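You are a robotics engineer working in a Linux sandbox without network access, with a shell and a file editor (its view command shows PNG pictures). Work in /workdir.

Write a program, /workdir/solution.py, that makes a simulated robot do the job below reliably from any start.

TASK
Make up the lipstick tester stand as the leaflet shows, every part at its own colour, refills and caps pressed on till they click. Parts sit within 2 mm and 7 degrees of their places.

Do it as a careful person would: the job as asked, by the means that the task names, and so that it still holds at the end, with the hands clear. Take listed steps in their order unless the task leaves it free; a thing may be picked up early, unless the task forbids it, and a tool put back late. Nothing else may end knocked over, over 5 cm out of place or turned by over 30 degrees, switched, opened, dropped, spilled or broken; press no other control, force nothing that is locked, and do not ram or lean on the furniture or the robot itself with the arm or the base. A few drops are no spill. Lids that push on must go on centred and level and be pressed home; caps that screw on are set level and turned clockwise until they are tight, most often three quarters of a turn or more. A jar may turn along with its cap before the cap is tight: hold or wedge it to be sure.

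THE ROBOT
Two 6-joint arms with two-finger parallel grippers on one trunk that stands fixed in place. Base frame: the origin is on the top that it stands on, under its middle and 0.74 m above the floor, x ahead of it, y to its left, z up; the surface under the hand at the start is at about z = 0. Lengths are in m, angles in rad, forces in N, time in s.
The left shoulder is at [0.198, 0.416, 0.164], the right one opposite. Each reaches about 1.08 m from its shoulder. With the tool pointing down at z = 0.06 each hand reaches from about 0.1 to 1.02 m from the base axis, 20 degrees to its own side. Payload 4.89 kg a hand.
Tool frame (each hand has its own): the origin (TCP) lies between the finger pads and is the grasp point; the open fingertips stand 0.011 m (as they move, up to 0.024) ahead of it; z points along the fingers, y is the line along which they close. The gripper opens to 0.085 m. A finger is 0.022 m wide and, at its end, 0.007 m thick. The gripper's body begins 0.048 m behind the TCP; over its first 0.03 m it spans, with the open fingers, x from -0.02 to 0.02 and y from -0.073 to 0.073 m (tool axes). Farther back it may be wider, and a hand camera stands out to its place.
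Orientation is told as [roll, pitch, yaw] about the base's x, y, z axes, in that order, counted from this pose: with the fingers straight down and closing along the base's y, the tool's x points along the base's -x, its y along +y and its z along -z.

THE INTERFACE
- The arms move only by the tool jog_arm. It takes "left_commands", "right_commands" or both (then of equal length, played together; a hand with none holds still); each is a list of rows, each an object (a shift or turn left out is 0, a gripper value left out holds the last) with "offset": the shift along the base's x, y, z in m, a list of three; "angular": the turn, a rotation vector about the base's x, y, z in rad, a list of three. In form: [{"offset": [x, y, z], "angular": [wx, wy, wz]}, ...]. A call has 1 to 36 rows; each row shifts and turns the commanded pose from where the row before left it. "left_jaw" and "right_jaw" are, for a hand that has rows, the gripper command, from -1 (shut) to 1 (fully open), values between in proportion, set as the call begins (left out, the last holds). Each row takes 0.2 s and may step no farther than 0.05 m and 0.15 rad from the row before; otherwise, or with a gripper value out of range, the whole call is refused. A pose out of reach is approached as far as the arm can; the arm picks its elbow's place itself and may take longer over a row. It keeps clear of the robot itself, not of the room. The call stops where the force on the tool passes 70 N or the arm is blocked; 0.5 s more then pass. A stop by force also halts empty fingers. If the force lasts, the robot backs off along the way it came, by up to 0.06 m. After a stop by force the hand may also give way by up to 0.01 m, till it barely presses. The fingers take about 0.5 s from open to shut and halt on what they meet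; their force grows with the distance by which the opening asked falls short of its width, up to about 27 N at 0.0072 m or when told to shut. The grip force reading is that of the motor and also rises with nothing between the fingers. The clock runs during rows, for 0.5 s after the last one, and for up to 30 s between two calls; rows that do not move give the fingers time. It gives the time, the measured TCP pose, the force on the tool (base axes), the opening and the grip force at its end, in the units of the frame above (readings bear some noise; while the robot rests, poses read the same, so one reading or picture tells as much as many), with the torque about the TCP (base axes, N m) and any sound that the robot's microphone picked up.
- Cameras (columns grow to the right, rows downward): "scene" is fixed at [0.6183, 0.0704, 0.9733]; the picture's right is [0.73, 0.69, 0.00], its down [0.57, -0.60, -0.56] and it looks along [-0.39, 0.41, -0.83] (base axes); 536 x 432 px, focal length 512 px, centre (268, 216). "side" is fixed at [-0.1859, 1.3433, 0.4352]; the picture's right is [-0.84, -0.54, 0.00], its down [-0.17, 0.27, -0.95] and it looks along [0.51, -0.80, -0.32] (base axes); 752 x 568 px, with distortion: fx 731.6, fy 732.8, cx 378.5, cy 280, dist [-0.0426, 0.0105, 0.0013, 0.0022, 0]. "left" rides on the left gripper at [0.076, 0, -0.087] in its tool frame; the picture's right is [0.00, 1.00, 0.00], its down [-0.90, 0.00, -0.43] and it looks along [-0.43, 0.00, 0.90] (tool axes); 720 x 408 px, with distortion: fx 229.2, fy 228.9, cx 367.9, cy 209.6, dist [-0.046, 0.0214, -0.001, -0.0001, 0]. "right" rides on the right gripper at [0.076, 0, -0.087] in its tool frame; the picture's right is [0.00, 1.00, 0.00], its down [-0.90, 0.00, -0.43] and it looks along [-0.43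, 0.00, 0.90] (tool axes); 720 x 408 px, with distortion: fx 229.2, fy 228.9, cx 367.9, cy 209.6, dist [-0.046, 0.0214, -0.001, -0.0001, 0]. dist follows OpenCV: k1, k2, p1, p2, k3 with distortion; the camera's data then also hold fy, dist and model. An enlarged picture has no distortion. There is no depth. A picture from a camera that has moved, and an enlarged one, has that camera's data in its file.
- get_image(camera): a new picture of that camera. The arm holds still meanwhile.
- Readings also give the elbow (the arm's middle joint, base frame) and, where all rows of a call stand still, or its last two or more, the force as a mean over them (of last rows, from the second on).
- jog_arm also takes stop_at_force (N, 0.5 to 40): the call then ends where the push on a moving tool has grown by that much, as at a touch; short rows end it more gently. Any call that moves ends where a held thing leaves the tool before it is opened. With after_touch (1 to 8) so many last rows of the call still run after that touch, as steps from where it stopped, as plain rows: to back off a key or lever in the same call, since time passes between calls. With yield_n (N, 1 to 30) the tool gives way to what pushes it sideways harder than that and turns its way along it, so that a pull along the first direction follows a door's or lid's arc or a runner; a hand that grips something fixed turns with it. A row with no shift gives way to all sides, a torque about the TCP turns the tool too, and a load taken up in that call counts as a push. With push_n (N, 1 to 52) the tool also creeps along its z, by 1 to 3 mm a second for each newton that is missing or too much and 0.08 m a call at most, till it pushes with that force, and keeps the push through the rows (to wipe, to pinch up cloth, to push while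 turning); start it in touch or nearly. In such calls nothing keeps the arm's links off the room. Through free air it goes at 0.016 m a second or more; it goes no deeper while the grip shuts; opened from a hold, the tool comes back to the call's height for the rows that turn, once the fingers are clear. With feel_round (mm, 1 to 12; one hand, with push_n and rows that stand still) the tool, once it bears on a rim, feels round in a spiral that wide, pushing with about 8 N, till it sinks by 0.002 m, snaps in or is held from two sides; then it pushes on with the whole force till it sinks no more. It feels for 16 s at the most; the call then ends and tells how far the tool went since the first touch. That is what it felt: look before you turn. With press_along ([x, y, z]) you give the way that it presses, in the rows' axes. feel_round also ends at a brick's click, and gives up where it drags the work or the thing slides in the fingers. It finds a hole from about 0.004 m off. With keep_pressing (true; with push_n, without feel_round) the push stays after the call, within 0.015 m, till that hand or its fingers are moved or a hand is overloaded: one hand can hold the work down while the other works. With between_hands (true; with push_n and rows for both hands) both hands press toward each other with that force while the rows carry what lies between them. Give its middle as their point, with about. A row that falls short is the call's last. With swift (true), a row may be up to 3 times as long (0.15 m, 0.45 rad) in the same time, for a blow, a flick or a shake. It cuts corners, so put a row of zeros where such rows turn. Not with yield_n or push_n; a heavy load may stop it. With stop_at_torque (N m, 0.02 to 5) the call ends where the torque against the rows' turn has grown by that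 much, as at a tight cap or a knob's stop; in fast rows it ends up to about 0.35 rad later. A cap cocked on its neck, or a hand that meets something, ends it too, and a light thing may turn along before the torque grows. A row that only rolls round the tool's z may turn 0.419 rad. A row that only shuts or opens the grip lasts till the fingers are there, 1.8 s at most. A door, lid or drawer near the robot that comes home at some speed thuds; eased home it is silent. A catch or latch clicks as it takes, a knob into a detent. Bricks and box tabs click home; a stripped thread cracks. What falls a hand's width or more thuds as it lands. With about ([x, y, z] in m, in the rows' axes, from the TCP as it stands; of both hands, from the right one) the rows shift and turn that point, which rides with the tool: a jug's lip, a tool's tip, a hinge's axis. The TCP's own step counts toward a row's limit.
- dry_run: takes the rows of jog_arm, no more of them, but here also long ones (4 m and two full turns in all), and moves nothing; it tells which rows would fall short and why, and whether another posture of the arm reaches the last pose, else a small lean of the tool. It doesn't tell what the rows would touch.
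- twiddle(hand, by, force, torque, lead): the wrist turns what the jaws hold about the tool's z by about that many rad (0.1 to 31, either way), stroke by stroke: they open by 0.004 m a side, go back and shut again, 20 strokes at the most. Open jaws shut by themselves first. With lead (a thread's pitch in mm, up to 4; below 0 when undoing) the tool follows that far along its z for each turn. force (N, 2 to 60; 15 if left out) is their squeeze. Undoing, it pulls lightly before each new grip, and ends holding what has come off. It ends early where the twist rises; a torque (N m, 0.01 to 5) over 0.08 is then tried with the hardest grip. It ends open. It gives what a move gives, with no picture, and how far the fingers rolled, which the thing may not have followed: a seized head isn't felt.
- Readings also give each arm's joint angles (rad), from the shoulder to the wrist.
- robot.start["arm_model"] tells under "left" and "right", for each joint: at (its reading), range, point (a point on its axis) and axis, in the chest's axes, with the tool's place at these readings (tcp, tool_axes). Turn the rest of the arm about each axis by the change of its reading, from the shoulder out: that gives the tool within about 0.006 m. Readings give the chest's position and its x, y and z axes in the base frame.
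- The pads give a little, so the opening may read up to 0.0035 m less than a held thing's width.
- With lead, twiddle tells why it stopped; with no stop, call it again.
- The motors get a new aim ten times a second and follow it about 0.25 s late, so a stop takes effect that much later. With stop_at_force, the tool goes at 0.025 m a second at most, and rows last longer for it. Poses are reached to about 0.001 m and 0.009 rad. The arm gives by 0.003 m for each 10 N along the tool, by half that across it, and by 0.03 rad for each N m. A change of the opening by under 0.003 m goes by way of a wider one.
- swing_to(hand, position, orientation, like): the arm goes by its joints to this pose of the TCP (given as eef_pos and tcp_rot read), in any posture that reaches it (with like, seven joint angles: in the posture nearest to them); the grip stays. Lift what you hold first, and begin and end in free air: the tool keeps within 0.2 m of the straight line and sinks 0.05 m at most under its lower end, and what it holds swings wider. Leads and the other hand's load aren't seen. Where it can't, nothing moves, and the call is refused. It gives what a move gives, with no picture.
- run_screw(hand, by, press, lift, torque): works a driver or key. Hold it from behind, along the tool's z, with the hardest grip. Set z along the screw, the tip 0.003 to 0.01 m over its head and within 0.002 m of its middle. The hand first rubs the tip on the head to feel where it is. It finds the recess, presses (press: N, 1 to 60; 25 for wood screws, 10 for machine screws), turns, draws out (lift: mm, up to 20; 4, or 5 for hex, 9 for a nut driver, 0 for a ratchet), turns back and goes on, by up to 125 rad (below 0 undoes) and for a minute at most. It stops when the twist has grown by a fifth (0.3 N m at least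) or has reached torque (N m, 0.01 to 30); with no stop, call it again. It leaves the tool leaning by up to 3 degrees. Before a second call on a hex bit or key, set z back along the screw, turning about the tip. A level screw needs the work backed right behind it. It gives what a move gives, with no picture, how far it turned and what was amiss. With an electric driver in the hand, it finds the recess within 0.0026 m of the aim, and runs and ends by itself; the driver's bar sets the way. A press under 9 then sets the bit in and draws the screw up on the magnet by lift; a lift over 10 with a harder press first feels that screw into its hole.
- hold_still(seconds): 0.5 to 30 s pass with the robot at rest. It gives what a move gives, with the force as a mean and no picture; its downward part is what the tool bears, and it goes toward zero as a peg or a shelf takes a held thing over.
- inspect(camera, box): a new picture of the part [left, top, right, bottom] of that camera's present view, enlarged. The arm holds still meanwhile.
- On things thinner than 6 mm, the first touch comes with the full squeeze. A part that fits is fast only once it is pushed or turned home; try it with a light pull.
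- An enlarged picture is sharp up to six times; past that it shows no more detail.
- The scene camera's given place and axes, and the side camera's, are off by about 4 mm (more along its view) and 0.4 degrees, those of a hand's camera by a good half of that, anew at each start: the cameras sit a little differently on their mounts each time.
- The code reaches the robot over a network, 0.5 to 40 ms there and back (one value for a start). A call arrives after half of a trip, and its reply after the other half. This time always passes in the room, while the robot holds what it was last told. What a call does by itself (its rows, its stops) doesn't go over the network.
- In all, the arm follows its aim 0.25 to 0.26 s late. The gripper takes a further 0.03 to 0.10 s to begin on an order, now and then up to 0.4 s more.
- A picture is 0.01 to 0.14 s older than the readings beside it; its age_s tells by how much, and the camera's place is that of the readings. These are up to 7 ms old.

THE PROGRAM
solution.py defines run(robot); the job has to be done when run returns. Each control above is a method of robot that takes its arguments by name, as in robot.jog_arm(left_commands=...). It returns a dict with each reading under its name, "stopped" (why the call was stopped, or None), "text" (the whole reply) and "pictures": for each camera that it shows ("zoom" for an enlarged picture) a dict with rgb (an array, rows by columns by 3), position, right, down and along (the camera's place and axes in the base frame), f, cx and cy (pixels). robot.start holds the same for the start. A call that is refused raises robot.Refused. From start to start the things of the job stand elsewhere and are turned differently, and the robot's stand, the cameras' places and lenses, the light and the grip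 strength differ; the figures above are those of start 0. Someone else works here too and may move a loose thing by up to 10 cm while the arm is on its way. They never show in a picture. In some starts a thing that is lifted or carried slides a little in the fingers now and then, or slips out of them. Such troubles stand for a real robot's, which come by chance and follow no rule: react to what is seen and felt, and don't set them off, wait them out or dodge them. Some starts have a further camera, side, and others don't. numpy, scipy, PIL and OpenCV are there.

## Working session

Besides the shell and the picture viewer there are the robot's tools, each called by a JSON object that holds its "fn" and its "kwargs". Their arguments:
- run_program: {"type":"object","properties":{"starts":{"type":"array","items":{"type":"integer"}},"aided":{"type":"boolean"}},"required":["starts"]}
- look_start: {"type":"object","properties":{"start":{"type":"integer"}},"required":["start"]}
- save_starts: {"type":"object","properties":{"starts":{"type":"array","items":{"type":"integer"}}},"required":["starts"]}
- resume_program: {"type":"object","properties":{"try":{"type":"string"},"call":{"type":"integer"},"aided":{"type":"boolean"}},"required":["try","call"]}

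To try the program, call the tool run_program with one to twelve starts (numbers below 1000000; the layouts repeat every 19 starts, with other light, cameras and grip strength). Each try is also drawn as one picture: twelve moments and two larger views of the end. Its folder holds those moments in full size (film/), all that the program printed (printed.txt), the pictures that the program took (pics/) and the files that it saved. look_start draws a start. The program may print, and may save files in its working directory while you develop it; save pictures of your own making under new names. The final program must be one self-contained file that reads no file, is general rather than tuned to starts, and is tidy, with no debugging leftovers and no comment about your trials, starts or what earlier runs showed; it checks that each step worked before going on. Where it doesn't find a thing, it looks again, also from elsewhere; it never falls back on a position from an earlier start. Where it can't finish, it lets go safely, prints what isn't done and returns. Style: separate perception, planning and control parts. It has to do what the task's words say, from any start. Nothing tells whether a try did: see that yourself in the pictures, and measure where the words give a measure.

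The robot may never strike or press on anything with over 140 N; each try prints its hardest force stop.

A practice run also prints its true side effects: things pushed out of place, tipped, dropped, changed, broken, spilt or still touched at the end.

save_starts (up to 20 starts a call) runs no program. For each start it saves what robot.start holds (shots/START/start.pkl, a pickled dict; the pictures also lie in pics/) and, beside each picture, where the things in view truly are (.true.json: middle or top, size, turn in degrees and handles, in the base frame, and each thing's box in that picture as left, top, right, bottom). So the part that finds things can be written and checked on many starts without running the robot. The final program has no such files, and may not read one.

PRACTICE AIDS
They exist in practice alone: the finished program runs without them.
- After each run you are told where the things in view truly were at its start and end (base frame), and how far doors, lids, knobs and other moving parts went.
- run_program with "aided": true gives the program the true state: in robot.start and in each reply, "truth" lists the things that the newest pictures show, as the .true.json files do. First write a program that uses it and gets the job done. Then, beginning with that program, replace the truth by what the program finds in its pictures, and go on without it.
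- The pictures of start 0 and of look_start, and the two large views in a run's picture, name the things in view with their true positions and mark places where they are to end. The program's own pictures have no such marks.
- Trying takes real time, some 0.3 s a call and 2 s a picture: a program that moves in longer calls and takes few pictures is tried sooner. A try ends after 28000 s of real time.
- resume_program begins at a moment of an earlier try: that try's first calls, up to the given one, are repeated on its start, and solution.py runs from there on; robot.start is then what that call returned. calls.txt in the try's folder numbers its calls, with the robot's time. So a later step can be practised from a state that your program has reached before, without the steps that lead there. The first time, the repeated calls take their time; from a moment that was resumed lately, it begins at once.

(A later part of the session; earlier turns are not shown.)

```bash
cd /workdir && cat src/h_job.py
```

```text
SURVEY_RINGS = ((0.30, 0.24, np.linspace(110, -85, 8)), (0.48, 0.30, np.linspace(-72, 75, 7)))
FAR_RING = (0.70, 0.30, (-48, -62))
PRESSES = (5, 12, 17, 24)
MOST_SETBACKS = 9


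class NoHold(Trouble):
    """The fingers cannot get at a part."""


class Job:
    """The steps of the leaflet, each checked by eye and by feel."""

    def __init__(self, robot):
        self.hand, self.idle = Hand(robot, "left"), Hand(robot, "right")
        self.faults = (Trouble, robot.Refused, ValueError, IndexError, cv2.error)
        self.scene, self.others = None, TRUNK
        self.held, self.in_hand = None, None
        self.lost, self.setbacks, self.doubts, self.moves = set(), Counter(), Counter(), Counter()

    # ----- Looking

    def park_idle_arm(self):
        """Raises the right arm out of the left one's way."""
        last = np.r_[PARKED, self.idle.q[5]]
        first = np.r_[self.idle.q[0], last[1:3], last[2] + 0.6, last[4:]]
        self.idle.swing(*self.idle.arm.links(np.array([first, last]))["pose"])
        self.others = TRUNK + self.idle.arm.capsules(self.idle.q)

    def ring_views(self, ring, earlier=()):
        """Views from a circle round the arm's base, as far as it lies over the table and can be reached."""
        reach, height, azimuths = ring
        views = []
        for azimuth in np.radians(azimuths):
            pose = survey_pose(self.hand.arm.base, reach, azimuth, height)
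            below = origin(pose) * (1, 1, 0) + circle(0.08, 12)
            if self.scene:
                if not self.scene.table[footprint(below)].any() or not self.try_to_go(pose):
                    continue
            elif not earlier or max(view.sample("table", below).mean() for view in earlier) > 0.2:
                self.hand.swing(pose)
            else:
                continue
            views.append(self.hand.view())
        return views

    def views_of(self, thing, count, height, zoom=False):
        """Views of a thing from several sides."""
        poses = self.planner(thing.key).viewpoints(thing, self.hand.opening, self.hand.q, count, height, self.load())
        return [self.hand.view(thing.corners if zoom else None) for pose in poses if self.try_to_go(pose)]

    def first_survey(self):
        """Finds the stand, the parts and the clutter, and calibrates the camera on the stand."""
        camera, base = self.hand.camera, self.hand.arm.base
        views = self.ring_views(SURVEY_RINGS[0])
        camera.balance(views)
        views += self.ring_views(SURVEY_RINGS[1], views)
        stand, colours = find_stand(views)
        if not stand:
            views += self.ring_views(FAR_RING, views)
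            stand, colours = find_stand(views)
        if not stand:
            raise Trouble("the stand is not to be seen")
        stand = calibrate(camera, stand, best_views(views, stand.middle, 6))
        self.scene = survey_scene(views, stand, colours, [base, self.idle.arm.base])
        places = [(part.middle - base)[:2] for part in self.scene.loose.values()]
        if len(places) < sum(map(len, STEPS)) or any(norm(place) > 0.56 and place[1] < 0 for place in places):
            views += self.ring_views(FAR_RING)
            self.scene = survey_scene(views, stand, colours, [base, self.idle.arm.base])
        close = self.views_of(stand, 3, 0.17, zoom=True)
        if all(see_stand(view, self.scene) for view in close):
            self.scene.stand = calibrate(camera, stand, close + best_views(views, stand.middle, 3))
        else:
            self.find_stand_again()

    def find_stand_again(self):
        """Looks down on the stand; tells whether it has moved."""
        last = self.scene.stand
        for count in (1, 3):
            stand = locate_stand(self.views_of(last, count, 0.24), self.scene)
            if stand:
                self.scene.stand = stand
                self.scene.stand = see_stand(self.hand.view(stand.corners), self.scene, self.held and self.carried) or stand
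                return norm(stand.corners - last.corners).max() > 0.003
        raise Trouble("the stand is not to be seen")

    def finds(self, key, views, enough):
        """Notes the loose parts that some views show; tells whether this one is among them."""
        if len(views) < 2:
            return False
        found = [part for part in find_parts(views, self.scene)
                 if (part.score > enough if part.key == key else self.scene.is_news(part) and shown_whole(part, views))]
        self.scene.note(found)
        return any(part.key == key for part in found)

    def finds_at(self, key, spot):
        """Looks closely at a place; tells whether this part is there."""
        if key != SIGN:
            return self.finds(key, self.views_of(spot, 3, 0.125, zoom=True), 0.3)
        views = self.views_of(spot, 4, 0.17, zoom=spot.score > 0.5)
        sign = len(views) > 1 and find_fallen_sign(views, self.scene, spot.middle)
        if sign and sign.score > 0.55:
            self.scene.note([sign])
        return self.scene.loose.get(SIGN) is sign is not None

    def search(self, key):
        """Looks for a part round where it was, then all over the table, and closely at all that may be it."""
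        scene, last = self.scene, self.scene.loose.get(key)
        for everywhere in (False, True) if last else (True,):
            views = sum(map(self.ring_views, (*SURVEY_RINGS, FAR_RING)), []) if everywhere else self.views_of(last, 4, 0.2)
            if len(views) < 2:
                continue
            scene.stand = locate_stand(views, scene) or scene.stand
            if key[0] == "refill":
                scene.note_rack(find_rack(views))
            if self.finds(key, views, 0.55):
                return
            if key != SIGN and (everywhere or norm(last.middle - scene.seat(*key).middle) < 0.1):
                seated = see_seated(key, self.stand_views(), scene)
                if seated:
                    return scene.note([seated])
            for spot in leads(key, views, scene)[:3]:
                if self.finds_at(key, spot):
                    return scene.searched.clear()
                scene.searched.append(spot)
            if everywhere and self.finds(key, views, 0.25):
                return
        del scene.searched[:-6]
        raise Trouble("a part is not to be seen")

    def stand_views(self):
        """Close views of the stand and of all that is in it."""
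        views = self.views_of(replace(self.scene.stand, kind="display"), 3, 0.19, zoom=True)
        seen = [see_stand(view, self.scene) for view in views]
        if not views or not all(seen):
            self.find_stand_again()
            return self.views_of(replace(self.scene.stand, kind="display"), 3, 0.19, zoom=True)
        self.scene.stand = fit_edges(self.scene.stand, views, "xyw", self.scene.fixtures()[1:])
        return views

    def review(self):
        """Looks whether all that was seated is still home; what is not has to be done again."""
        views, good = self.stand_views(), True
        for key in self.scene.topmost():
            seen = see_seated(key, views, self.scene)
            if not is_home(seen, self.scene) and self.doubts[key, "review"] < 2:
                self.doubts[key, "review"] += 1
                self.scene.loose[key] = seen or self.scene.seat(*key)
                self.scene.seated.remove(key)
                self.lost |= set() if seen else {key}
                good = False
        return good

    # ----- Moving

    def planner(self, key=None):
        return Planner(self.hand.arm, self.others, self.scene, key or (self.held.key if self.held else None))

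    @property
    def carried(self):
        """The held part where it is now."""
        return replace(self.held, pose=self.hand.pose @ self.in_hand)

    def load(self):
        return load_points(self.carried, self.hand.pose) if self.held else None

    def try_to_go(self, goal):
        """Travels to a tool pose, if there is a free way."""
        legs = self.planner().route(self.hand.aim, goal, self.hand.opening, self.load())
        if legs:
            arrived = self.hand.travel(legs)
            self.check_grip()
            if not arrived:
                raise Trouble("the arm did not get where it was sent")
        return bool(legs)

    def go(self, goal):
        if not self.try_to_go(goal):
            raise Trouble("there is no free way")

    def check_grip(self):
        """Notes where a part left the fingers, if it has."""
        if self.held and not fills(self.hand.opening, self.carried, self.hand.pose):
            part, self.held = self.carried, None
            self.scene.loose[part.key] = replace(part, pose=shifted(part.pose, -part.corners[:, 2].min() * Z))
            raise Trouble("the part is not in the fingers")

    def doubt(self, part, why):
        """Gives up an attempt over a doubtful picture; after two of them, a part that searches keep finding is trusted."""
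        self.doubts[part.key, why] += 1
        if self.doubts[part.key, why] <= 2 or part.score < 0.45:
            if part.score < 0.45:
                self.scene.rejected.append(part)
            raise Trouble(why)
        return part

    # ----- Handling

    def approach(self, key, homeward):
        """Brings the open fingers before a loose part; gives the part, the tool's pose for the grip, and the plan's last word."""
        hand, part, views, examined = self.hand, self.scene.loose[key], [], key == SIGN
        for _ in range(5):
            planner = self.planner(key)
            if self.scene.over_seat(part):
                seat = self.scene.seat(*key)
                part = replace(part, pose=shifted(nearest_like(seat, part.pose), (origin(part.pose) - origin(seat.pose)) * Z))
                plan = planner.pressing(part, hand.q)
            else:
                plan = planner.transfer(part, hand.q, 8.0 * self.moves[key], homeward)[1]
            if plan is None:
                raise NoHold("there is no way to take the part")
            pose, hold, direct = plan
            if abs(hand.opening - hold.opening) > 0.002:
                hand.set_opening(hold.opening)
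            if self.scene.over_seat(part) or not posture(part):
                self.go(backed(pose, HOVER))
                return part, pose, direct
            in_sight = planner.sight(backed(pose, HOVER)[None], part)[0] > 0.6
            lookouts = [] if in_sight else planner.viewpoints(part, hand.opening, hand.q, 1, 0.125)
            self.go(lookouts[0] if lookouts else backed(pose, HOVER))
            views.append(hand.view(None if key == SIGN else part.corners))
            seen = see_loose(part, views[-1], self.scene, views[:-1]) or self.doubt(part, "the part is not where it was")
            self.scene.note([replace(seen, score=part.score)])
            if seen.score < 0.6 and not examined:
                examined = True
                self.finds_at(key, seen)
            elif norm(seen.middle - part.middle) < 0.005 and norm(rotvec(axes(seen.pose) @ axes(part.pose).T)) < 0.15:
                if lookouts:
                    self.go(backed(pose, HOVER))
                return self.scene.loose[key], seen.pose @ np.linalg.inv(part.pose) @ pose, direct
            part = self.scene.loose[key]
        raise Trouble("the part does not hold still")

    def grip(self, part, pose):
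        """Closes the fingers on a part and sees how it sits in them; backs off if anything is amiss."""
        hand, opening = self.hand, self.hand.opening
        hand.shift_to(backed(pose, HOVER - 0.01), SLOW)
        try:
            if not hand.shift_to(backed(pose, 0.008), SLOW, stop_at_force=4) or not hand.shift_to(pose, 2 * CREEP, stop_at_force=4):
                if norm(origin(hand.pose) - origin(pose)) > 0.004:
                    raise Trouble("the fingers met something")
            hand.set_opening(0)
            if not fills(hand.opening, part, hand.pose):
                raise Trouble("the fingers did not close on the part")
            in_sight = posture(part) and self.planner(part.key).sight(hand.pose[None], part)[0] > 0.6
            part = clamped(part, hand.pose, hand.opening)
            if in_sight:
                part = see_gripped(part, hand.view(part.corners)) or self.doubt(part, "the part is not seen in the fingers")
            self.held, self.in_hand = part, np.linalg.inv(hand.pose) @ part.pose
        except Trouble:
            hand.set_opening(opening)
            hand.shift_to(backed(pose, HOVER), SLOW)
            raise

    def look_at_held(self, view):
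        seen = see_held(self.carried, view) or self.carried
        self.in_hand = np.linalg.inv(view.tool) @ seen.pose

    def let_go(self, lift):
        """Opens the fingers a little and draws them straight up, or straight back if one is under the part."""
        self.scene.loose[self.held.key] = self.carried
        self.lost.discard(self.held.key)
        self.hand.set_opening(max(self.hand.opening, span(self.carried, self.hand.pose)) + AJAR)
        self.held = None
        way = Z if abs(self.hand.aim[2, 1]) < 0.5 else -self.hand.aim[:3, 2]
        self.hand.shift_to(shifted(self.hand.aim, 0.015 * way), SLOW)
        self.hand.shift_to(shifted(self.hand.aim, (lift - 0.015) * way), GENTLE)

    def set_down(self):
        """Stands or lays the held part on a free spot of the table, or else puts it back where it was."""
        goal = self.held.pose
        if self.held.kind != "sign":
            cost, spot = self.planner().setting_down(self.carried, np.linalg.inv(self.in_hand), self.hand.q)
            goal = spot if np.isfinite(cost) else goal
        self.moves[self.held.key] += 1
        self.go(shifted(goal, 0.04 * Z) @ np.linalg.inv(self.in_hand))
        self.look_at_held(self.hand.view(self.carried.corners))
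        pose, part = goal @ np.linalg.inv(self.in_hand), replace(self.held, pose=goal)
        if self.hand.shift_to(shifted(pose, 0.008 * Z), SLOW, stop_at_force=3):
            self.hand.shift_to(shifted(pose, -0.004 * Z), CREEP, stop_at_force=2)
        self.let_go(0.04)
        self.scene.note([part])

    def line_up(self):
        """Brings the held part just over its seat; gives the tool's pose with the part home."""
        hand, kind, key = self.hand, self.held.kind, self.held.key
        goal, stand_checked = None, False
        for _ in range(8):
            hold = np.linalg.inv(self.in_hand)
            if goal is None:
                (cost, goal), height = self.planner().fitting(self.held, hold, hand.q), SAFE_HEIGHT
                if not np.isfinite(cost):
                    raise Trouble("the part cannot go home in this hold")
            pose = shifted(goal, (height - SEAT[kind]) * Z) @ hold
            if height == SAFE_HEIGHT:
                self.go(pose)
            else:
                hand.shift_to(frame(origin(pose) * (1, 1, 0) + origin(hand.aim)[2] * Z, axes(pose)), SLOW)
                hand.shift_to(pose, SLOW, stop_at_force=4)
                self.check_grip()
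            view = hand.view(np.concatenate([self.carried.corners, swatch_middles(self.scene.stand.pose)]))
            self.look_at_held(view)
            stand = see_stand(view, self.scene, self.carried)
            if not stand_checked and (stand is None or stand is self.scene.stand and height == SAFE_HEIGHT):
                stand_checked, goal = not self.find_stand_again(), None
                continue
            self.scene.stand = stand or self.scene.stand
            goal = nearest_like(self.scene.seat(*key), self.carried.pose)
            change = np.linalg.inv(pose) @ shifted(goal, (height - SEAT[kind]) * Z) @ np.linalg.inv(self.in_hand)
            if norm(origin(change)) > 0.006 or norm(rotvec(axes(change))) > 0.08:
                goal = None
            elif height == SAFE_HEIGHT:
                height = MOUTH[kind] + 0.008
            else:
                hand.shift_to(shifted(goal, (MOUTH[kind] + 0.003 - SEAT[kind]) * Z) @ np.linalg.inv(self.in_hand), 2 * CREEP)
                return goal @ np.linalg.inv(self.in_hand)
        raise Trouble("the part does not line up")

    def press_home(self, home):
        """Lowers the held part into its seat and presses until it is home or clicks; tells whether it did."""
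        hand, snaps, felt_round = self.hand, self.held.kind in ("refill", "cap"), self.held.kind == "sign"
        hand.clicked, presses = False, list(PRESSES)
        while presses:
            touched = not hand.shift_to(shifted(home, -0.008 * Z), CREEP, stop_at_force=presses.pop(0))
            self.check_grip()
            short = origin(hand.pose)[2] - origin(home)[2]
            if not touched or hand.clicked and snaps or short < 0.003 and not snaps:
                return touched or hand.clicked
            if short > 0.008:
                if felt_round:
                    return False
                felt_round = True
                hand.feel_round()
                self.check_grip()
                home = frame(origin(hand.pose) * (1, 1, 0) + origin(home)[2] * Z, axes(home))
                presses = list(PRESSES)
            elif not snaps and len(presses) < len(PRESSES) - 1:
                return True
        return True

    def release(self):
        """Lets go of a part in its seat, and sees that it is home."""
        key, scene = self.held.key, self.scene
        self.let_go(0.05 if key[0] in ("cap", "sign") else SAFE_HEIGHT - SEAT[key[0]] - 0.03)
        view = self.hand.view(np.concatenate([scene.seat(*key).corners, swatch_middles(scene.stand.pose)]))
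        scene.stand = see_stand(view, scene, scene.seat(*key)) or scene.stand
        seen = see_seated(key, [view], scene)
        if not is_home(seen, scene):
            seen = see_seated(key, self.stand_views(), scene)
        if not is_home(seen, scene) and self.doubts[key, "release"] < 2:
            self.doubts[key, "release"] += 1
            if seen is None:
                self.lost.add(key)
                raise Trouble("the part is not in its seat")
            return scene.note([seen])
        scene.seated.add(key)
        del scene.loose[key]

    def take(self, key, homeward=True):
        """Finds a part and grips it; tells whether it can go home in this hold."""
        if key in self.lost or key not in self.scene.loose:
            self.search(key)
        self.lost.add(key)
        part, pose, direct = self.approach(key, homeward)
        self.grip(part, pose)
        return direct

    def lift(self, height):
        self.hand.shift_to(shifted(self.hand.aim, height * Z), SLOW)
        self.check_grip()

    def make_room(self, key):
        """Moves the loose neighbour that keeps the fingers from a part."""
        other = self.planner(key).blocker(self.scene.loose[key], self.hand.q)
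        if not other:
            raise Trouble("there is no way to take the part")
        self.setbacks[key] += 1
        self.take(other.key, homeward=False)
        self.lift(rise(self.held))
        self.set_down()

    def slide_sign(self):
        """Slides the fallen sign toward the table's edge; the last stretch comes only after a fresh look."""
        hand, sign, planner = self.hand, self.scene.loose[SIGN], self.planner(SIGN)
        path = planner.slide_path(sign, hand.q)
        tools = [] if path is None else planner.dragging(sign, path if len(path) < 11 else path[:-5])
        if len(tools) < 2:
            raise Trouble("there is no way to take the sign")
        self.moves[SIGN] += 1
        hand.set_opening(FULL_OPENING)
        self.go(shifted(tools[0], 0.04 * Z))
        hand.shift_to(shifted(tools[0], -0.008 * Z), SLOW, stop_at_force=3)
        hand.drag(shifted(tools[1:], (origin(hand.aim) - origin(tools[0]))[2] * Z))
        self.scene.loose[SIGN] = replace(sign, pose=path[len(tools) - 1])

    def bring_home(self, key):
        """One attempt: takes a part, and either presses it home or puts it where it can be taken better."""
        try:
            direct = self.take(key)
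        except NoHold:
            return self.slide_sign() if key == SIGN else self.make_room(key)
        if self.scene.over_seat(self.held):
            self.press_home(shifted(self.hand.aim, (SEAT[key[0]] - origin(self.held.pose)[2]) * Z))
            return self.release()
        self.lift(rise(self.held))
        if not direct:
            return self.set_down()
        for _ in range(2):
            if self.press_home(self.line_up()) or key == SIGN:
                return self.release()
            self.lift(MOUTH[key[0]] + 0.02 - origin(self.carried.pose)[2])
        self.set_down()
        self.review()
        raise Trouble("the part does not go in")

    def empty_hand(self):
        """After a trouble: puts down what the fingers still hold."""
        for _ in range(2):
            with contextlib.suppress(*self.faults):
                if self.held:
                    self.set_down()
        if self.held:
            self.hand.shift_to(shifted(self.hand.aim, -self.carried.corners[:, 2].min() * Z), SLOW, stop_at_force=3)
            self.let_go(0.06)

    def work(self):
        self.park_idle_arm()
        self.first_survey()
        while True:
            key = next_part(self.scene, self.hand.arm.base, self.setbacks)
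            if key is None and self.review() or self.setbacks[key] + self.moves[key] // 2 >= MOST_SETBACKS:
                return
            try:
                if key:
                    self.bring_home(key)
            except self.faults:
                self.setbacks[key] += 1
                self.empty_hand()


def run(robot):
    job = Job(robot)
    try:
        job.work()
    except job.faults as fault:
        print("Stopped:", fault)
    undone = [" ".join(key[::-1]).strip() for step in STEPS for key in step if not job.scene or key not in job.scene.seated]
    print("Not done: " + ", ".join(undone) if undone else "The tester stand is made up.")
```

```bash
cd /workdir && cat src/g_hand.py src/f_plan.py
```

```text
# ======================================================================================
# Control
# ======================================================================================

FAST, GENTLE, SLOW, CREEP = 0.045, 0.02, 0.005, 0.001
PARKED = np.array([0.5, 0.0, 1.05, 2.62, np.pi / 2])


class Trouble(Exception):
    """A step did not go as planned; the robot has to look again."""


class Hand:
    """One arm with its gripper and its camera."""

    def __init__(self, robot, name):
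        self.robot, self.name, self.arm = robot, name, Arm(name, robot.start)
        self.reply, self.clicked = robot.start, False
        self.aim = self.pose
        self.camera = Camera(robot.start["pictures"][name], self.pose)

    @property
    def pose(self):
        return frame(self.reply[self.name + "_eef_pos"], Rotation.from_euler("xyz", self.reply[self.name + "_tcp_rot"]).as_matrix() @ DOWN)

    @property
    def q(self):
        return np.array(self.reply[self.name + "_joint angles"])[Arm.JOINTS]

    @property
    def opening(self):
        return self.reply[self.name + "_gripper_width"]

    @property
    def force(self):
        return np.array(self.reply[self.name + "_force"])

    def play(self, rows, **options):
        """Runs rows of jog_arm; tells whether they ran to their end."""
        for first in range(0, len(rows), 36):
            try:
                self.reply = self.robot.jog_arm(**{self.name + "_commands": rows[first:first + 36]}, **options)
            except self.robot.Refused as refusal:
                self.aim = self.pose
                raise Trouble("a move was refused") from refusal
            self.clicked |= any(sound in str(self.reply.get("heard")) for sound in ("snap", "click"))
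            if self.reply["stopped"] or any("out of reach" in key for key in self.reply):
                self.aim = self.pose
                return False
        return True

    def rows_along(self, path, step):
        """Rows of even length that lead from the present aim through the poses of a path."""
        poses = np.concatenate([self.aim[None], path])
        shifts, turns = np.diff(origin(poses), axis=0), rotvec(axes(poses[1:]) @ np.swapaxes(axes(poses[:-1]), 1, 2))
        done = np.r_[0, np.cumsum(np.maximum(norm(shifts) / step, norm(turns) / min(0.14, 0.03 + 4 * step)) + 1e-9)]
        at = np.interp(np.linspace(0, done[-1], int(done[-1]) + 2), done, np.arange(len(poses)))
        leg = np.minimum(at.astype(int), len(path) - 1)
        share = (at - leg)[:, None]
        places, rotations = origin(poses[leg]) + share * shifts[leg], turn(share * turns[leg]) @ axes(poses[leg])
        self.aim = path[-1]
        return [{"offset": shift.tolist(), "angular": spin.tolist()}
                for shift, spin in zip(np.diff(places, axis=0), rotvec(rotations[1:] @ np.swapaxes(rotations[:-1], 1, 2)))]

    def travel(self, legs):
        """Moves through free air, gently on the legs up and down and fast across; tells whether it arrived."""
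        rows = []
        for k, leg in enumerate(legs):
            rows += self.rows_along(leg, FAST if k == 1 else GENTLE) + [{}]
        miss = norm(origin(self.pose) - origin(self.aim)) if self.play(rows) else np.inf
        if miss > 0.003:
            self.aim = self.pose
        return miss < 0.012

    def swing(self, *goals):
        """Moves through free air by the joints."""
        stops = self.arm.joints(np.array([self.aim, *goals]))
        path = self.arm.links(np.concatenate([np.linspace(a, b, 30)[1:] for a, b in zip(stops, stops[1:])]))["pose"]
        return self.play(self.rows_along(path, FAST) + [{}])

    def shift_to(self, goal, step, **options):
        """Moves straight to a pose, and learns from where the tool ends how it follows its aim."""
        arrived = self.play(self.rows_along(goal[None], step), **options)
        miss = origin(self.pose) - origin(goal)
        if arrived and step <= SLOW and norm(self.force) < 4:
            self.aim = frame(origin(goal) + (0.3 if norm(miss) < 0.003 else 1) * miss, axes(self.pose))
        return arrived

    def feel_round(self):
        """With the held part bearing on a rim, feels round for the hole."""
        self.play([{}] * 3, push_n=8, feel_round=5, press_along=[0, 0, -1])
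        self.aim = self.pose

    def drag(self, path):
        """Leads the tool through some poses while it presses down on what lies under it, and lifts it off."""
        self.play([{}] * 3 + self.rows_along(path, 2 * SLOW), push_n=14, press_along=[0, 0, -1], stop_at_force=25)
        self.play([{"offset": [0, 0, GENTLE]}] * 2 + [{}])
        self.aim = self.pose

    def set_opening(self, opening):
        self.play([{}, {}], **{self.name + "_jaw": float(np.clip(2 * opening / FULL_OPENING - 1, -1, 1))})

    def view(self, points=None):
        """A new picture: the whole one, or enlarged round some points of the room."""
        if points is None:
            picture = self.robot.get_image(camera=self.name)["pictures"][self.name]
        else:
            picture = self.robot.inspect(camera=self.name, box=self.box_round(points))["pictures"]["zoom"]
        return View(picture, self.pose, self.opening, self.camera, self.arm.capsules(self.q)[:5])

    def box_round(self, points):
        picture = self.robot.start["pictures"][self.name]
        size = np.array(picture["rgb"].shape[1::-1])
        inside = carry(np.linalg.inv(self.pose), points) - CAMERA_EYE
        seen = inside @ self.camera.mount
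        pixels = picture["f"] * seen[:, :2] / np.maximum(seen[:, 2:], 0.02) + (picture["cx"], picture["cy"])
        low, high = np.clip(pixels.min(0) - 14, 0, size), np.clip(pixels.max(0) + 14, 0, size)
        half = size / 2 * np.clip(((high - low) / size).max(), 0.33, 0.95)
        middle = np.clip((low + high) / 2, half, size - half)
        return [int(v) for v in np.r_[middle - half, middle + half]]


# ======================================================================================
# Planning
# ======================================================================================

GRIP_FROM = {"case": 0.018, "refill": 0.0235, "cap": 0.018, "sign": 0.074}
LYING_HEIGHT = {"case": 0.011, "refill": 0.0105, "cap": 0.0105}
LIKE_TURNS = {"case": 4, "refill": 24, "cap": 24, "sign": 2}
WIDE, AJAR = 0.018, 0.009
HOVER, SAFE_HEIGHT = 0.06, 0.115
MARGINS = (0.0, 0.003, 0.006, 0.009, 0.015, 0.024)
FINGER_COST = np.array([np.inf, 8, 3, 1.2, 0.5, 0.1, 0])
BODY_COST = np.array([np.inf, 20, 8, 3, 1.5, 0.4, 0])
SET_DOWN_COST, LAY_DOWN_COST = 5.0, 15.0


@functools.lru_cache(maxsize=64)
def hand_skin(opening):
    """Points on the fingers, and on the rest of the hand."""
    solids = hand_solids(opening)
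    return (np.concatenate([s.skin(0.005) for s in solids if s.high > -0.025]),
            np.concatenate([s.skin(0.011) for s in solids if s.high <= -0.025]))


@dataclass(eq=False)
class Hold:
    """A way to hold a part: the tool's pose in its frame, and the opening on the way there."""
    pose: np.ndarray
    width: float
    opening: float
    doubt: float
    turns: int
    lean: float
    bite: float
    fits: bool


def make_hold(part, lean, bite=0.009, start=None, play=WIDE, askew=False):
    """The tool leans about its closing line; the pads begin at a height on the part and bite so far past its axis."""
    kind, rotation = part.kind, turn(np.radians(lean) * Y) @ DOWN
    height = (start or GRIP_FROM[kind]) + bite * abs(rotation[2, 2]) + PAD_HALF_WIDTH * abs(rotation[0, 2])
    pose = frame(height * Z + (bite - tip_reach(WIDTH[kind])) * rotation[:, 2], rotation)
    shallow = max(0.009 - bite - 0.008 * abs(rotation[2, 2]) * (abs(lean) > 42), 0)
    edge_on = kind == "sign" and lean > -5
    doubt = 200 * shallow + 20 * (0.009 - bite) + 200 * (WIDE - play) + askew * (3 + 1000 * (0.009 - bite)) + bool(start) + 2 * edge_on
    return Hold(pose, WIDTH[kind], WIDTH[kind] * (1.4 if askew else 1) + play, doubt, 24 if askew else LIKE_TURNS[kind], lean, bite,
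                not start and not askew and -30 <= lean <= 76 and bite > -0.005)


def usual_holds(part):
    leans = (0, 10, -10, 20, -20, 30, -30, 40) + (() if part.kind == "sign" else (50, 60, 68, 75, -45, -55))
    bites = (0.009,) if part.tilt < 0.3 or part.kind == "sign" else (0.009, 0.006, 0.004, 0.0025, 0.001)
    return [make_hold(part, lean, bite) for lean in leans for bite in bites]


def corner_holds(sign, play=WIDE, higher=0.0):
    """Holds all along the sign's top edge and round its upper corners."""
    return [replace(hold, pose=shifted(hold.pose, aside * X + higher * Z), doubt=hold.doubt + 20 * abs(aside) + 200 * higher, fits=True)
            for hold in (make_hold(sign, lean, play=play) for lean in range(-60, 91, 15))
            for aside in (-0.052, -0.03, 0, 0.03, 0.052) if aside * hold.lean > 0 or abs(hold.lean) <= 30]


def awkward_holds(part):
    """Holds for a part that is hard to get at; most are only good for moving it to a better place."""
    if part.kind == "sign":
        return corner_holds(part) + corner_holds(part, AJAR) + corner_holds(part, AJAR, 0.01)
    if part.tilt < 0.3:
        bites = [(bite, False) for bite in (0.009, 0.005, 0.001, -0.004, -0.0065)] + [(0.009, True), (0.001, True)]
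        return [make_hold(part, lean, bite, None, play, askew) for lean in (-45, -30, -15, 0, 15, 30, 40, 50, 60)
                for play in (WIDE, AJAR) for bite, askew in (bites if part.kind == "case" else bites[:2])]
    if part.tilt > np.pi - 0.3:
        return [make_hold(part, side * lean, bite, start, play) for side in (1, -1) for lean in (120, 132, 144, 162, 180)
                for bite in (0.009, 0.004, 0.001) for start in (0.002, 0.008) for play in (WIDE, AJAR)]
    return [make_hold(part, side * lean, bite, start, play) for side in (1, -1) for lean in range(28, 156, 8)
            for bite in (0.008, 0.004, 0.001, -0.001) for start in (None, 0.016, 0.010, 0.004) for play in (WIDE, AJAR)]


def endwise_holds(part):
    """Holds by the two ends, for a part that lies along something; a refill's bullet is touched only as a last resort."""
    length = HEIGHT[part.kind]
    return [Hold(frame(length / 2 * Z + (bite - tip_reach(length)) * X + aside * Y, np.array([side * Y, side * Z, X]).T),
                 length, length + play, 2 + 200 * (WIDE - play) + 20 * (part.kind == "refill"), 24, 0, bite, False)
            for side in (1, -1) for aside in (0, 0.007, -0.007) for bite in (0.006, 0.002) for play in (WIDE, AJAR)]


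def presses():
    """Ways to press on the lying sign with the open fingertips: the tool's pose and the tips in its frame, and a doubt."""
    places = [(0, 0, yaw) for yaw in range(0, 360, 30)] + [(side * 0.036, 0, yaw) for side in (1, -1) for yaw in (0, 180)]
    places += [(0, side * 0.056, yaw) for side in (1, -1) for yaw in (90, 270)]
    for (x, y, yaw), lean in itertools.product(places, np.radians([0, 20, -20, 35, -35])):
        touch = np.linalg.inv(flat_sign(0 * X, 0.0)) @ pointing_down((x, y, WIDTH["sign"]), np.radians(yaw))
        tool = touch @ frame(0 * X, turn(lean * Y)) @ frame((np.sign(lean) * PAD_HALF_WIDTH, 0, -tip_reach(FULL_OPENING)))
        yield tool, carry(touch, np.array([0.046 * Y, -0.046 * Y])), 0.5 * bool(x or y) + 3 * abs(lean) + 1.5 * (not y) * np.sin(np.radians(yaw)) ** 2


def span(part, tool):
    """How far apart a part keeps the fingers."""
    return (HEIGHT if abs(part.pose[:3, 2] @ tool[:3, 1]) > 0.85 else WIDTH)[part.kind]


def fills(opening, part, tool):
    return max(span(part, tool) - 0.0055, 0.0015) < opening < span(part, tool) + 0.011


def ways_to_hold(part):
    """Families of holds, the better ones first, each with the part as the closing fingers will turn it."""
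    yield part, usual_holds(part)
    yield part, awkward_holds(part)
    if part.kind != "sign" and abs(part.pose[2, 2]) < 0.6:
        yield replace(part), endwise_holds(part)
    if part.kind != "sign" and abs(part.pose[2, 2]) < 0.2:
        for skew in np.radians([20, -20, 40, -40]):
            play = AJAR + (2 * PAD_HALF_WIDTH * abs(np.sin(skew)) + WIDTH[part.kind]) / np.cos(skew) - WIDTH[part.kind]
            holds = [make_hold(part, side * lean, bite, HEIGHT[part.kind] / 2 - PAD_HALF_WIDTH + 0.003 * (part.kind == "refill"), play)
                     for side in (1, -1) for lean in range(28, 156, 8) for bite in (0.005, 0.001)]
            yield replace(part, pose=nudged(part, np.r_[0 * X, skew * Z])), [replace(hold, doubt=3 + 5 * abs(skew)) for hold in holds]


def like_poses(part, count):
    """The poses that differ from a part's own by equal turns about its axis."""
    return part.pose @ standing(np.zeros(3), np.arange(count) * 2 * np.pi / count)


def backed(poses, distance):
    return poses @ frame(-distance * Z)


def rise(part):
    """How far a part has to go straight up to come free."""
    return 0.012 if part.corners[:, 2].min() < 0.003 else 0.03


def clamped(part, tool, opening):
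    """A part as the closing fingers leave it: midway between them and square to their pads, or a case by two corners."""
    inside = np.linalg.inv(tool) @ part.pose
    if span(part, tool) > WIDTH[part.kind]:
        return replace(part, pose=shifted(part.pose, tool[:3, 1] * ((origin(tool) - part.middle) @ tool[:3, 1])))
    axis = unit(inside[:3, 2] * (1, 0, 1))
    squared = frame(carry(inside, HEIGHT[part.kind] / 2 * Z[None])[0] * (1, 0, 1) - HEIGHT[part.kind] / 2 * axis,
                    np.stack([np.cross(Y, axis), Y, axis], -1))
    askew = part.kind == "case" and part.tilt < 0.3 and opening > WIDTH["case"] + 0.005
    return replace(part, pose=tool @ squared @ standing(np.zeros(3), askew * np.pi / 4))


def nearest_like(goal, pose):
    """Of the poses that look the same as a goal, the one nearest to this pose."""
    spin = bearing((axes(goal.pose).T @ axes(pose))[:, 1]) - np.pi / 2
    spin -= wrap(spin, 2 * np.pi / LIKE_TURNS[goal.kind]) * (goal.kind in ("case", "sign"))
    return goal.pose @ standing(np.zeros(3), spin)


def load_points(part, tool):
    """Points on a held part, in the tool's frame."""
    return carry(np.linalg.inv(tool), part.skin(0.008))


def survey_pose(base, reach, azimuth, height):
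    """The tool pointing down, with the wide side of the picture along the arm."""
    return pointing_down(base * (1, 1, 0) + reach * heading(azimuth) + height * Z, azimuth - np.pi / 2)


def next_part(scene, base, setbacks):
    """The part to do next: of the first unfinished step, the one with the fewest setbacks and the nearest seat.

    A cap that will stand in the shoulder's way goes last in its step.
    """
    def rank(key):
        reach = norm((scene.seat(*key).middle - base)[:2])
        return setbacks[key] // 3, key[0] == "cap" and reach < 0.21, reach
    return next((min(set(step) - scene.seated, key=rank) for step in STEPS if not scene.seated.issuperset(step)), None)


class Planner:
    """Chooses grasps, places and routes that keep clear of the robot's body and of what stands on the table."""
< truncated lines 298-363 >
...d; the cheapest first."""
        found = []
        for width, opening, turns in sorted({(hold.width, hold.opening, hold.turns) for hold in holds}):
            group = [hold for hold in holds if (hold.width, hold.opening, hold.turns) == (width, opening, turns)]
            poses = (like_poses(part, turns) @ np.array([hold.pose for hold in group])[:, None]).reshape(-1, 4, 4)
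            cost = self.worst([(poses, opening), (poses, width), (shifted(poses, rise(part) * Z), width)]
                              + [(backed(poses, HOVER * share), opening) for share in (0.3, 0.6, 1)]) + self.effort(poses, q)
            good = np.isfinite(cost)
            cost[good] += 1.5 * (1 - self.sight(poses[good], part))
            found += [(costs.min() + hold.doubt, options[costs.argmin()], hold) for hold, costs, options
                      in zip(group, cost.reshape(-1, turns), poses.reshape(-1, turns, 4, 4)) if np.isfinite(costs.min())]
        return sorted(found, key=lambda pick: pick[0])

    def lowering(self, part, goals, hold, lift, q):
        """The cost of lowering a held part to each of these goals, letting go and rising again."""
        poses, opening = goals @ hold, span(part, part.pose @ hold) + AJAR
        return self.worst([(shifted(poses, lift * share * Z), opening) for share in (0, 0.3, 0.6, 1)]) + self.effort(poses, q)

    def fitting(self, part, hold, q):
        """The cost of pressing a held part home, and the best pose of the part for that."""
        goals = like_poses(self.scene.seat(*part.key), LIKE_TURNS[part.kind])
        cost = self.lowering(part, goals, hold, SAFE_HEIGHT - SEAT[part.kind], q)
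        marks = carry(np.linalg.inv(shifted(goals @ hold, 0.03 * Z)), swatch_middles(self.scene.stand.pose)).reshape(-1, 3)
        hidden = np.any([solid.hides(CAMERA_EYE, marks, 0.005) for solid in hand_solids(WIDTH[part.kind])[1:]], 0)
        cost += 0.3 * hidden.reshape(-1, 4).sum(1) + 2 * ramp(hold[2, 2], -0.6, -0.25)
        cost += self.shoulder_cost(np.nan_to_num(self.arm.joints(goals @ hold)), self.scene.seat(*part.key).skin(0.015))
        return cost.min(), goals[cost.argmin()]

    def pressing(self, part, q):
        """The best way to grip a part that stands in its seat, in the form that transfer gives."""
        picks = self.picks(part, [make_hold(part, lean, play=WIDE if part.key == SIGN else AJAR) for lean in (0, 15, -15, 30, -30, 45)], q)
        return (*picks[0][1:], True) if picks else None

    def free_spots(self, near, count=5):
        """Places on the table with room all round, within easy reach, the nearest first."""
        room = cv2.distanceTransform(np.uint8(self.scene.table & (self.heights == 0)), cv2.DIST_L2, 5) * TABLE_GRID.cell
        cells = np.argwhere(room[::4, ::4] > 0.03) * 4
        points = np.c_[TABLE_GRID.low + TABLE_GRID.cell * cells[:, ::-1], np.zeros(len(cells))]
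        reach = norm((points - self.arm.base)[:, :2])
        cost = norm(points - near) + 12 * np.maximum(0.08 - room[tuple(cells.T)], 0) + 5 * np.maximum(abs(reach - 0.36) - 0.1, 0)
        spots = []
        for point in points[np.argsort(cost)[:800]]:
            if len(spots) < count and all(norm(point - spot) > 0.05 for spot in spots):
                spots.append(point)
        return spots

    def resting_poses(self, part, q):
        """Poses for a part on free spots: upright, lying and on its head, each with the cost of going on from there."""
        if part.key not in self.rests:
            spots = standing(np.reshape(self.free_spots(part.middle * (1, 1, 0)), (-1, 1, 3)), np.radians(np.arange(0, 360, 15))).reshape(-1, 4, 4)
            level = frame(LYING_HEIGHT[part.kind] * Z - HEIGHT[part.kind] / 2 * X, turn(np.pi / 2 * Y))
            lying = (spots[:, None] @ level @ standing(np.zeros(3), np.arange(4) * np.pi / 2)).reshape(-1, 4, 4)
            hold = make_hold(part, 56, 0.0025)
            onward = self.worst([(backed(lying @ hold.pose, far), hold.opening) for far in (0, HOVER)]) + self.effort(lying @ hold.pose, q)
            self.rests[part.key] = (np.concatenate([spots, lying, spots @ frame(HEIGHT[part.kind] * Z, DOWN)]),
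                                    np.r_[np.zeros(len(spots)), LAY_DOWN_COST + onward.reshape(-1, 4).min(1).repeat(4), np.full(len(spots), 3 * LAY_DOWN_COST)])
        return self.rests[part.key]

    def setting_down(self, part, hold, q):
        """The cost of putting a held part on a free spot, and its pose there."""
        goals, onward = self.resting_poses(part, q)
        cost = self.lowering(part, goals, hold, 0.04, q) + onward
        return (cost.min(), goals[cost.argmin()]) if len(goals) else (np.inf, None)

    def transfer(self, part, q, reluctance=0.0, homeward=True):
        """The best way to take a part: its cost, then the tool's pose, the hold and whether it can go home in that hold."""
        least, best, detour = np.inf, None, None
        for turned, holds in ways_to_hold(part):
            picks = self.picks(turned, holds, q) if least > SET_DOWN_COST + 3 + LAY_DOWN_COST * (turned is not part) else []
            for cost, pose, hold in picks:
                if homeward and hold.fits and cost < least:
                    cost += self.fitting(part, hold.pose, self.arm.joints(pose))[0]
                    if cost < least:
                        least, best = cost, (pose, hold, True)
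            if part.kind == "sign" or least < SET_DOWN_COST + 2:
                continue
            upright = replace(part, pose=np.eye(4))
            detour = detour or SET_DOWN_COST + reluctance + min(20, *(self.fitting(part, hold.pose, q)[0] for hold in usual_holds(upright)))
            for cost, pose, hold in sorted({(pick[2].lean, pick[2].bite > 0.005): pick for pick in picks[::-1]}.values(), key=lambda pick: pick[0]):
                if cost + detour < least:
                    cost += detour + self.setting_down(part, hold.pose, self.arm.joints(pose))[0]
                    if cost < least:
                        least, best = cost, (pose, hold, False)
        return least, best

    def blocker(self, part, q):
        """The loose neighbour that is most in the way of taking a part, if it could be taken without such neighbours."""
        near = [other for other in self.scene.loose.values()
                if other.key != part.key and other.kind != "sign" and norm(other.middle - part.middle) < 0.12]
        cleared = replace(self.scene, loose={key: other for key, other in self.scene.loose.items() if other not in near})
        plan = near and Planner(self.arm, self.others, cleared, part.key).transfer(part, q)[1]
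        if not plan:
            return None
        hand = carry(plan[0], np.concatenate(hand_skin(round(plan[1].opening, 3))))
        return min(near, key=lambda other: segment_distance(hand, *other.ends).min())

    def overhang_cost(self, sign, poses, q):
        """The cost of taking the sign home from each of these poses, in which it lies out over the table's edge."""
        cost = np.full(len(poses), np.inf)
        for hold in corner_holds(sign):
            tools = (poses[:, None] @ like_poses(replace(sign, pose=np.eye(4)), 2) @ hold.pose).reshape(-1, 4, 4)
            taking = self.worst([(backed(tools, far), hold.opening) for far in (0, -0.005, HOVER)]).reshape(-1, 2).min(1)
            if np.isfinite(taking).any():
                cost = np.minimum(cost, taking + hold.doubt + self.fitting(sign, hold.pose, q)[0])
        return cost

    def slide_path(self, sign, q):
        """Poses in which a fallen sign slides past everything to the table's left edge, where the fingers can take it; or None."""
        yaws = np.radians(np.arange(0, 360, 15))
        rows, columns = np.mgrid[self.scene.edge_row - 6:0:-4, :TABLE_GRID.shape[1]:4]
        places = np.stack([columns, rows, 0 * rows], -1) * TABLE_GRID.cell + np.r_[TABLE_GRID.low, 0]
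        reach = norm((places - self.arm.base)[..., :2])
        toll = 1 + 4 * ramp(reach, 0.26, 0.19) + 50 * (ramp(reach, 0.19, 0.17) + ramp(reach, 0.66, 0.72) + ramp(places[..., 0] - self.bounds[0, 0], 0.12, 0.06))
        toll += 2 * (cv2.dilate(self.heights, disc(0.11)) > 0.09)[rows, columns]
        offsets, taken = np.stack(np.meshgrid(*[np.arange(-32, 33) * TABLE_GRID.cell] * 2, [0]), -1)[:, :, 0], np.float32(self.grown[2] > 0)
        covers = [np.float32((abs(offsets @ heading(yaw)) < 0.05) & (abs(offsets @ heading(yaw + np.pi / 2)) < 0.07)) for yaw in yaws]
        toll = toll + 3 * np.sqrt([abs(cv2.filter2D(taken, -1, cover)[rows, columns]) for cover in covers])
        first = (np.argmin(abs(wrap(yaws - bearing(sign.pose[:3, 2])))), *np.unravel_index(np.argmin(norm(places - sign.middle)), reach.shape))
        total = np.full(toll.shape, np.inf)
        total[first] = 0
        for _ in range(120):
            slid = ndimage.minimum_filter(total, (1, 3, 3))
            total = np.minimum(total, np.minimum(slid, ndimage.minimum_filter1d(slid, 3, 0, mode="wrap") + 0.9) + toll)
        ends = np.argwhere(np.isfinite(total[:, 0]) & (abs(places[0, :, 0] - self.arm.base[0] - 0.36) < 0.14) & (np.arange(reach.shape[1]) % 2 == 0))
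        cost = 0.03 * total[:, 0][tuple(ends.T)] + self.overhang_cost(sign, flat_sign(places[0, ends[:, 1]], yaws[ends[:, 0]]), q)
        if not np.isfinite(cost).any():
            return None
        nodes, steps = [np.insert(ends[cost.argmin()], 1, 0)], np.array(list(itertools.product((-1, 0, 1), repeat=3)))
        while total[tuple(nodes[-1])] > 0:
            near = np.c_[(nodes[-1][0] + steps[:, 0]) % len(yaws), np.clip(nodes[-1][1:] + steps[:, 1:], 0, np.array(reach.shape) - 1)]
            nodes.append(near[np.argmin(total[tuple(near.T)] + 0.9 * abs(steps[:, 0]) + 0.02 * norm(steps))])
        return np.array([flat_sign(sign.middle, bearing(sign.pose[:3, 2]))] + [flat_sign(places[r, c], yaws[k]) for k, r, c in nodes[-2::-1]])

    def dragging(self, sign, path):
        """Tool poses that press on the sign with the open fingertips and take it as far along a path as they can."""
        best, edge = (np.inf, []), TABLE_GRID.point(self.scene.edge_row, 0)[1]
        face = sign.pose[:3, 1] / sign.pose[2, 1]
        for press, tips, doubt in presses():
            tools, tips = path @ press, carry(path, tips)
            levels = sign.middle[2] - (tips[0] - sign.middle)[:, :2] @ face[:2]
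            high = max(levels.max() - WIDTH["sign"] / 2, 0) * (norm(origin(path) - origin(path[0])) < 0.06)
            cost = self.cost(shifted(tools, high[:, None] * Z + 0.002 * Z), FULL_OPENING)
            jumps = np.r_[0, abs(np.diff(self.arm.joints(tools), axis=0)).max(1)]
            count = np.logical_and.accumulate((cost < 9) & (jumps < 1) & (tips[..., 1].max(1) < edge + 0.03) & (tips[..., 1].min(1) < edge - 0.012)).sum()
            if count > 1:
                worth = cost[:count].max() + 2 * (len(path) - count) + 300 * np.ptp(levels) + doubt
                best = min(best, (worth, shifted(tools[:count], high[0] * Z)), key=lambda b: b[0])
        return best[1]

    def climbs(self, pose, height, opening, load):
        """The best way from a pose up to where the hand and its load pass over everything, and its cost."""
        points = np.concatenate(hand_skin(round(opening, 3)) + (() if load is None else (load,)))
        up = max(0.0, height - carry(pose, points)[:, 2].min())
        out = unit((origin(pose) - self.arm.base) * (1, 1, 0))
        ways = [between(pose, shifted(pose, up * Z + far * out), 8) for far in (0, 0.03, 0.06, 0.1, 0.15, -0.04, -0.08)]
        ways += [between(pose, backed(pose, far), 8) for far in (0.06, 0.12) if far * -pose[2, 2] >= up]
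        costs = self.cost(np.concatenate(ways), opening, load).reshape(len(ways), 8)
        stuck = np.logical_and.accumulate(np.isinf(costs), 1) & (np.arange(8) < 5) & np.isfinite(self.arm.joints(np.array(ways))).all(-1)
        costs = np.where(stuck, 100, costs)[:, 1:].mean(1) + 2 * norm(origin(np.array(ways)[:, -1]) - origin(pose))
        return ways[costs.argmin()], costs.min()

    def route(self, start, goal, opening, load=None):
        """Legs of tool poses from start to goal: straight if it is near, else up, across by the joints and down."""
        direct = between(start, goal, 8)
        if norm(origin(goal) - origin(start)) < 0.07 and norm(rotvec(axes(goal) @ axes(start).T)) < 0.5:
            if np.isfinite(self.cost(direct[1:], opening, load)).all():
                return [direct]
        best = (np.inf, None)
        for height in (SAFE_HEIGHT + 0.015, 0.18, 0.24, 0.30):
            (up, first), (down, last) = (self.climbs(pose, height, opening, load) for pose in (start, goal))
            if not np.isfinite(first + last):
                continue
            ends = self.arm.joints(np.array([up[-1], down[-1]]))
            for stops in self.detours(ends, height):
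                across = self.arm.links(np.concatenate([np.linspace(a, b, int(abs(b - a).max() / 0.05) + 2)[1:]
                                                        for a, b in zip(stops, stops[1:])]))["pose"]
                cost = self.cost(across, opening, load).max() + 0.3 * len(stops) + 5 * height
                best = min(best, (cost, [up, across, between(down[-1], goal, 8)]), key=lambda b: b[0])
                if best[0] < 3.5:
                    return best[1]
        return best[1]

    def detours(self, ends, height):
        """Joint postures to pass through: none, then ones with the tool upright at an easy reach."""
        yield ends
        for reach in (0.32, 0.42):
            easy = self.arm.joints(pointing_down(self.arm.base * (1, 1, 0) + reach * X + (height + 0.07) * Z, 0.0))
            first, last = (np.r_[end[0], easy[1:5], end[5]] for end in ends)
            yield ends[0], (first + last) / 2, ends[1]
            yield ends[0], first, last, ends[1]

    def viewpoints(self, thing, opening, q, count, height, load=None):
        """Tool poses from which the camera looks down on a thing from different sides."""
        point = thing.middle
        yaws, aside = (a.ravel() for a in np.meshgrid(np.radians(np.arange(0, 360, 20)), (0.0, 0.06, 0.12, 0.18)))
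        out = unit((point - self.arm.base) * (1, 1, 0))
        poses = pointing_down(point * (1, 1, 0) + height * Z + aside[:, None] * out + 0.02 * heading(yaws), yaws)
        if thing.kind == "sign":
            poses, aside = np.concatenate([poses @ frame(side * Y) for side in (0.11, -0.11)]), np.tile(aside, 2)
        eyes = carry(poses, CAMERA_EYE[None])[:, 0]
        toward_fingers = -dot(poses[:, :3, 0], unit(point - eyes))
        cost = (self.cost(poses, opening, load) + self.effort(poses, q) + 10 * aside
                + 12 * ramp(toward_fingers, 0.45, 0.65) + 5 * (1 - self.sight(poses, thing)))
        chosen = []
        while len(chosen) < count and np.isfinite(cost.min()):
            chosen.append(poses[cost.argmin()])
            cost = cost + 6 * ramp(norm(eyes - eyes[cost.argmin()]), 0.15, 0.0)
        return chosen
```

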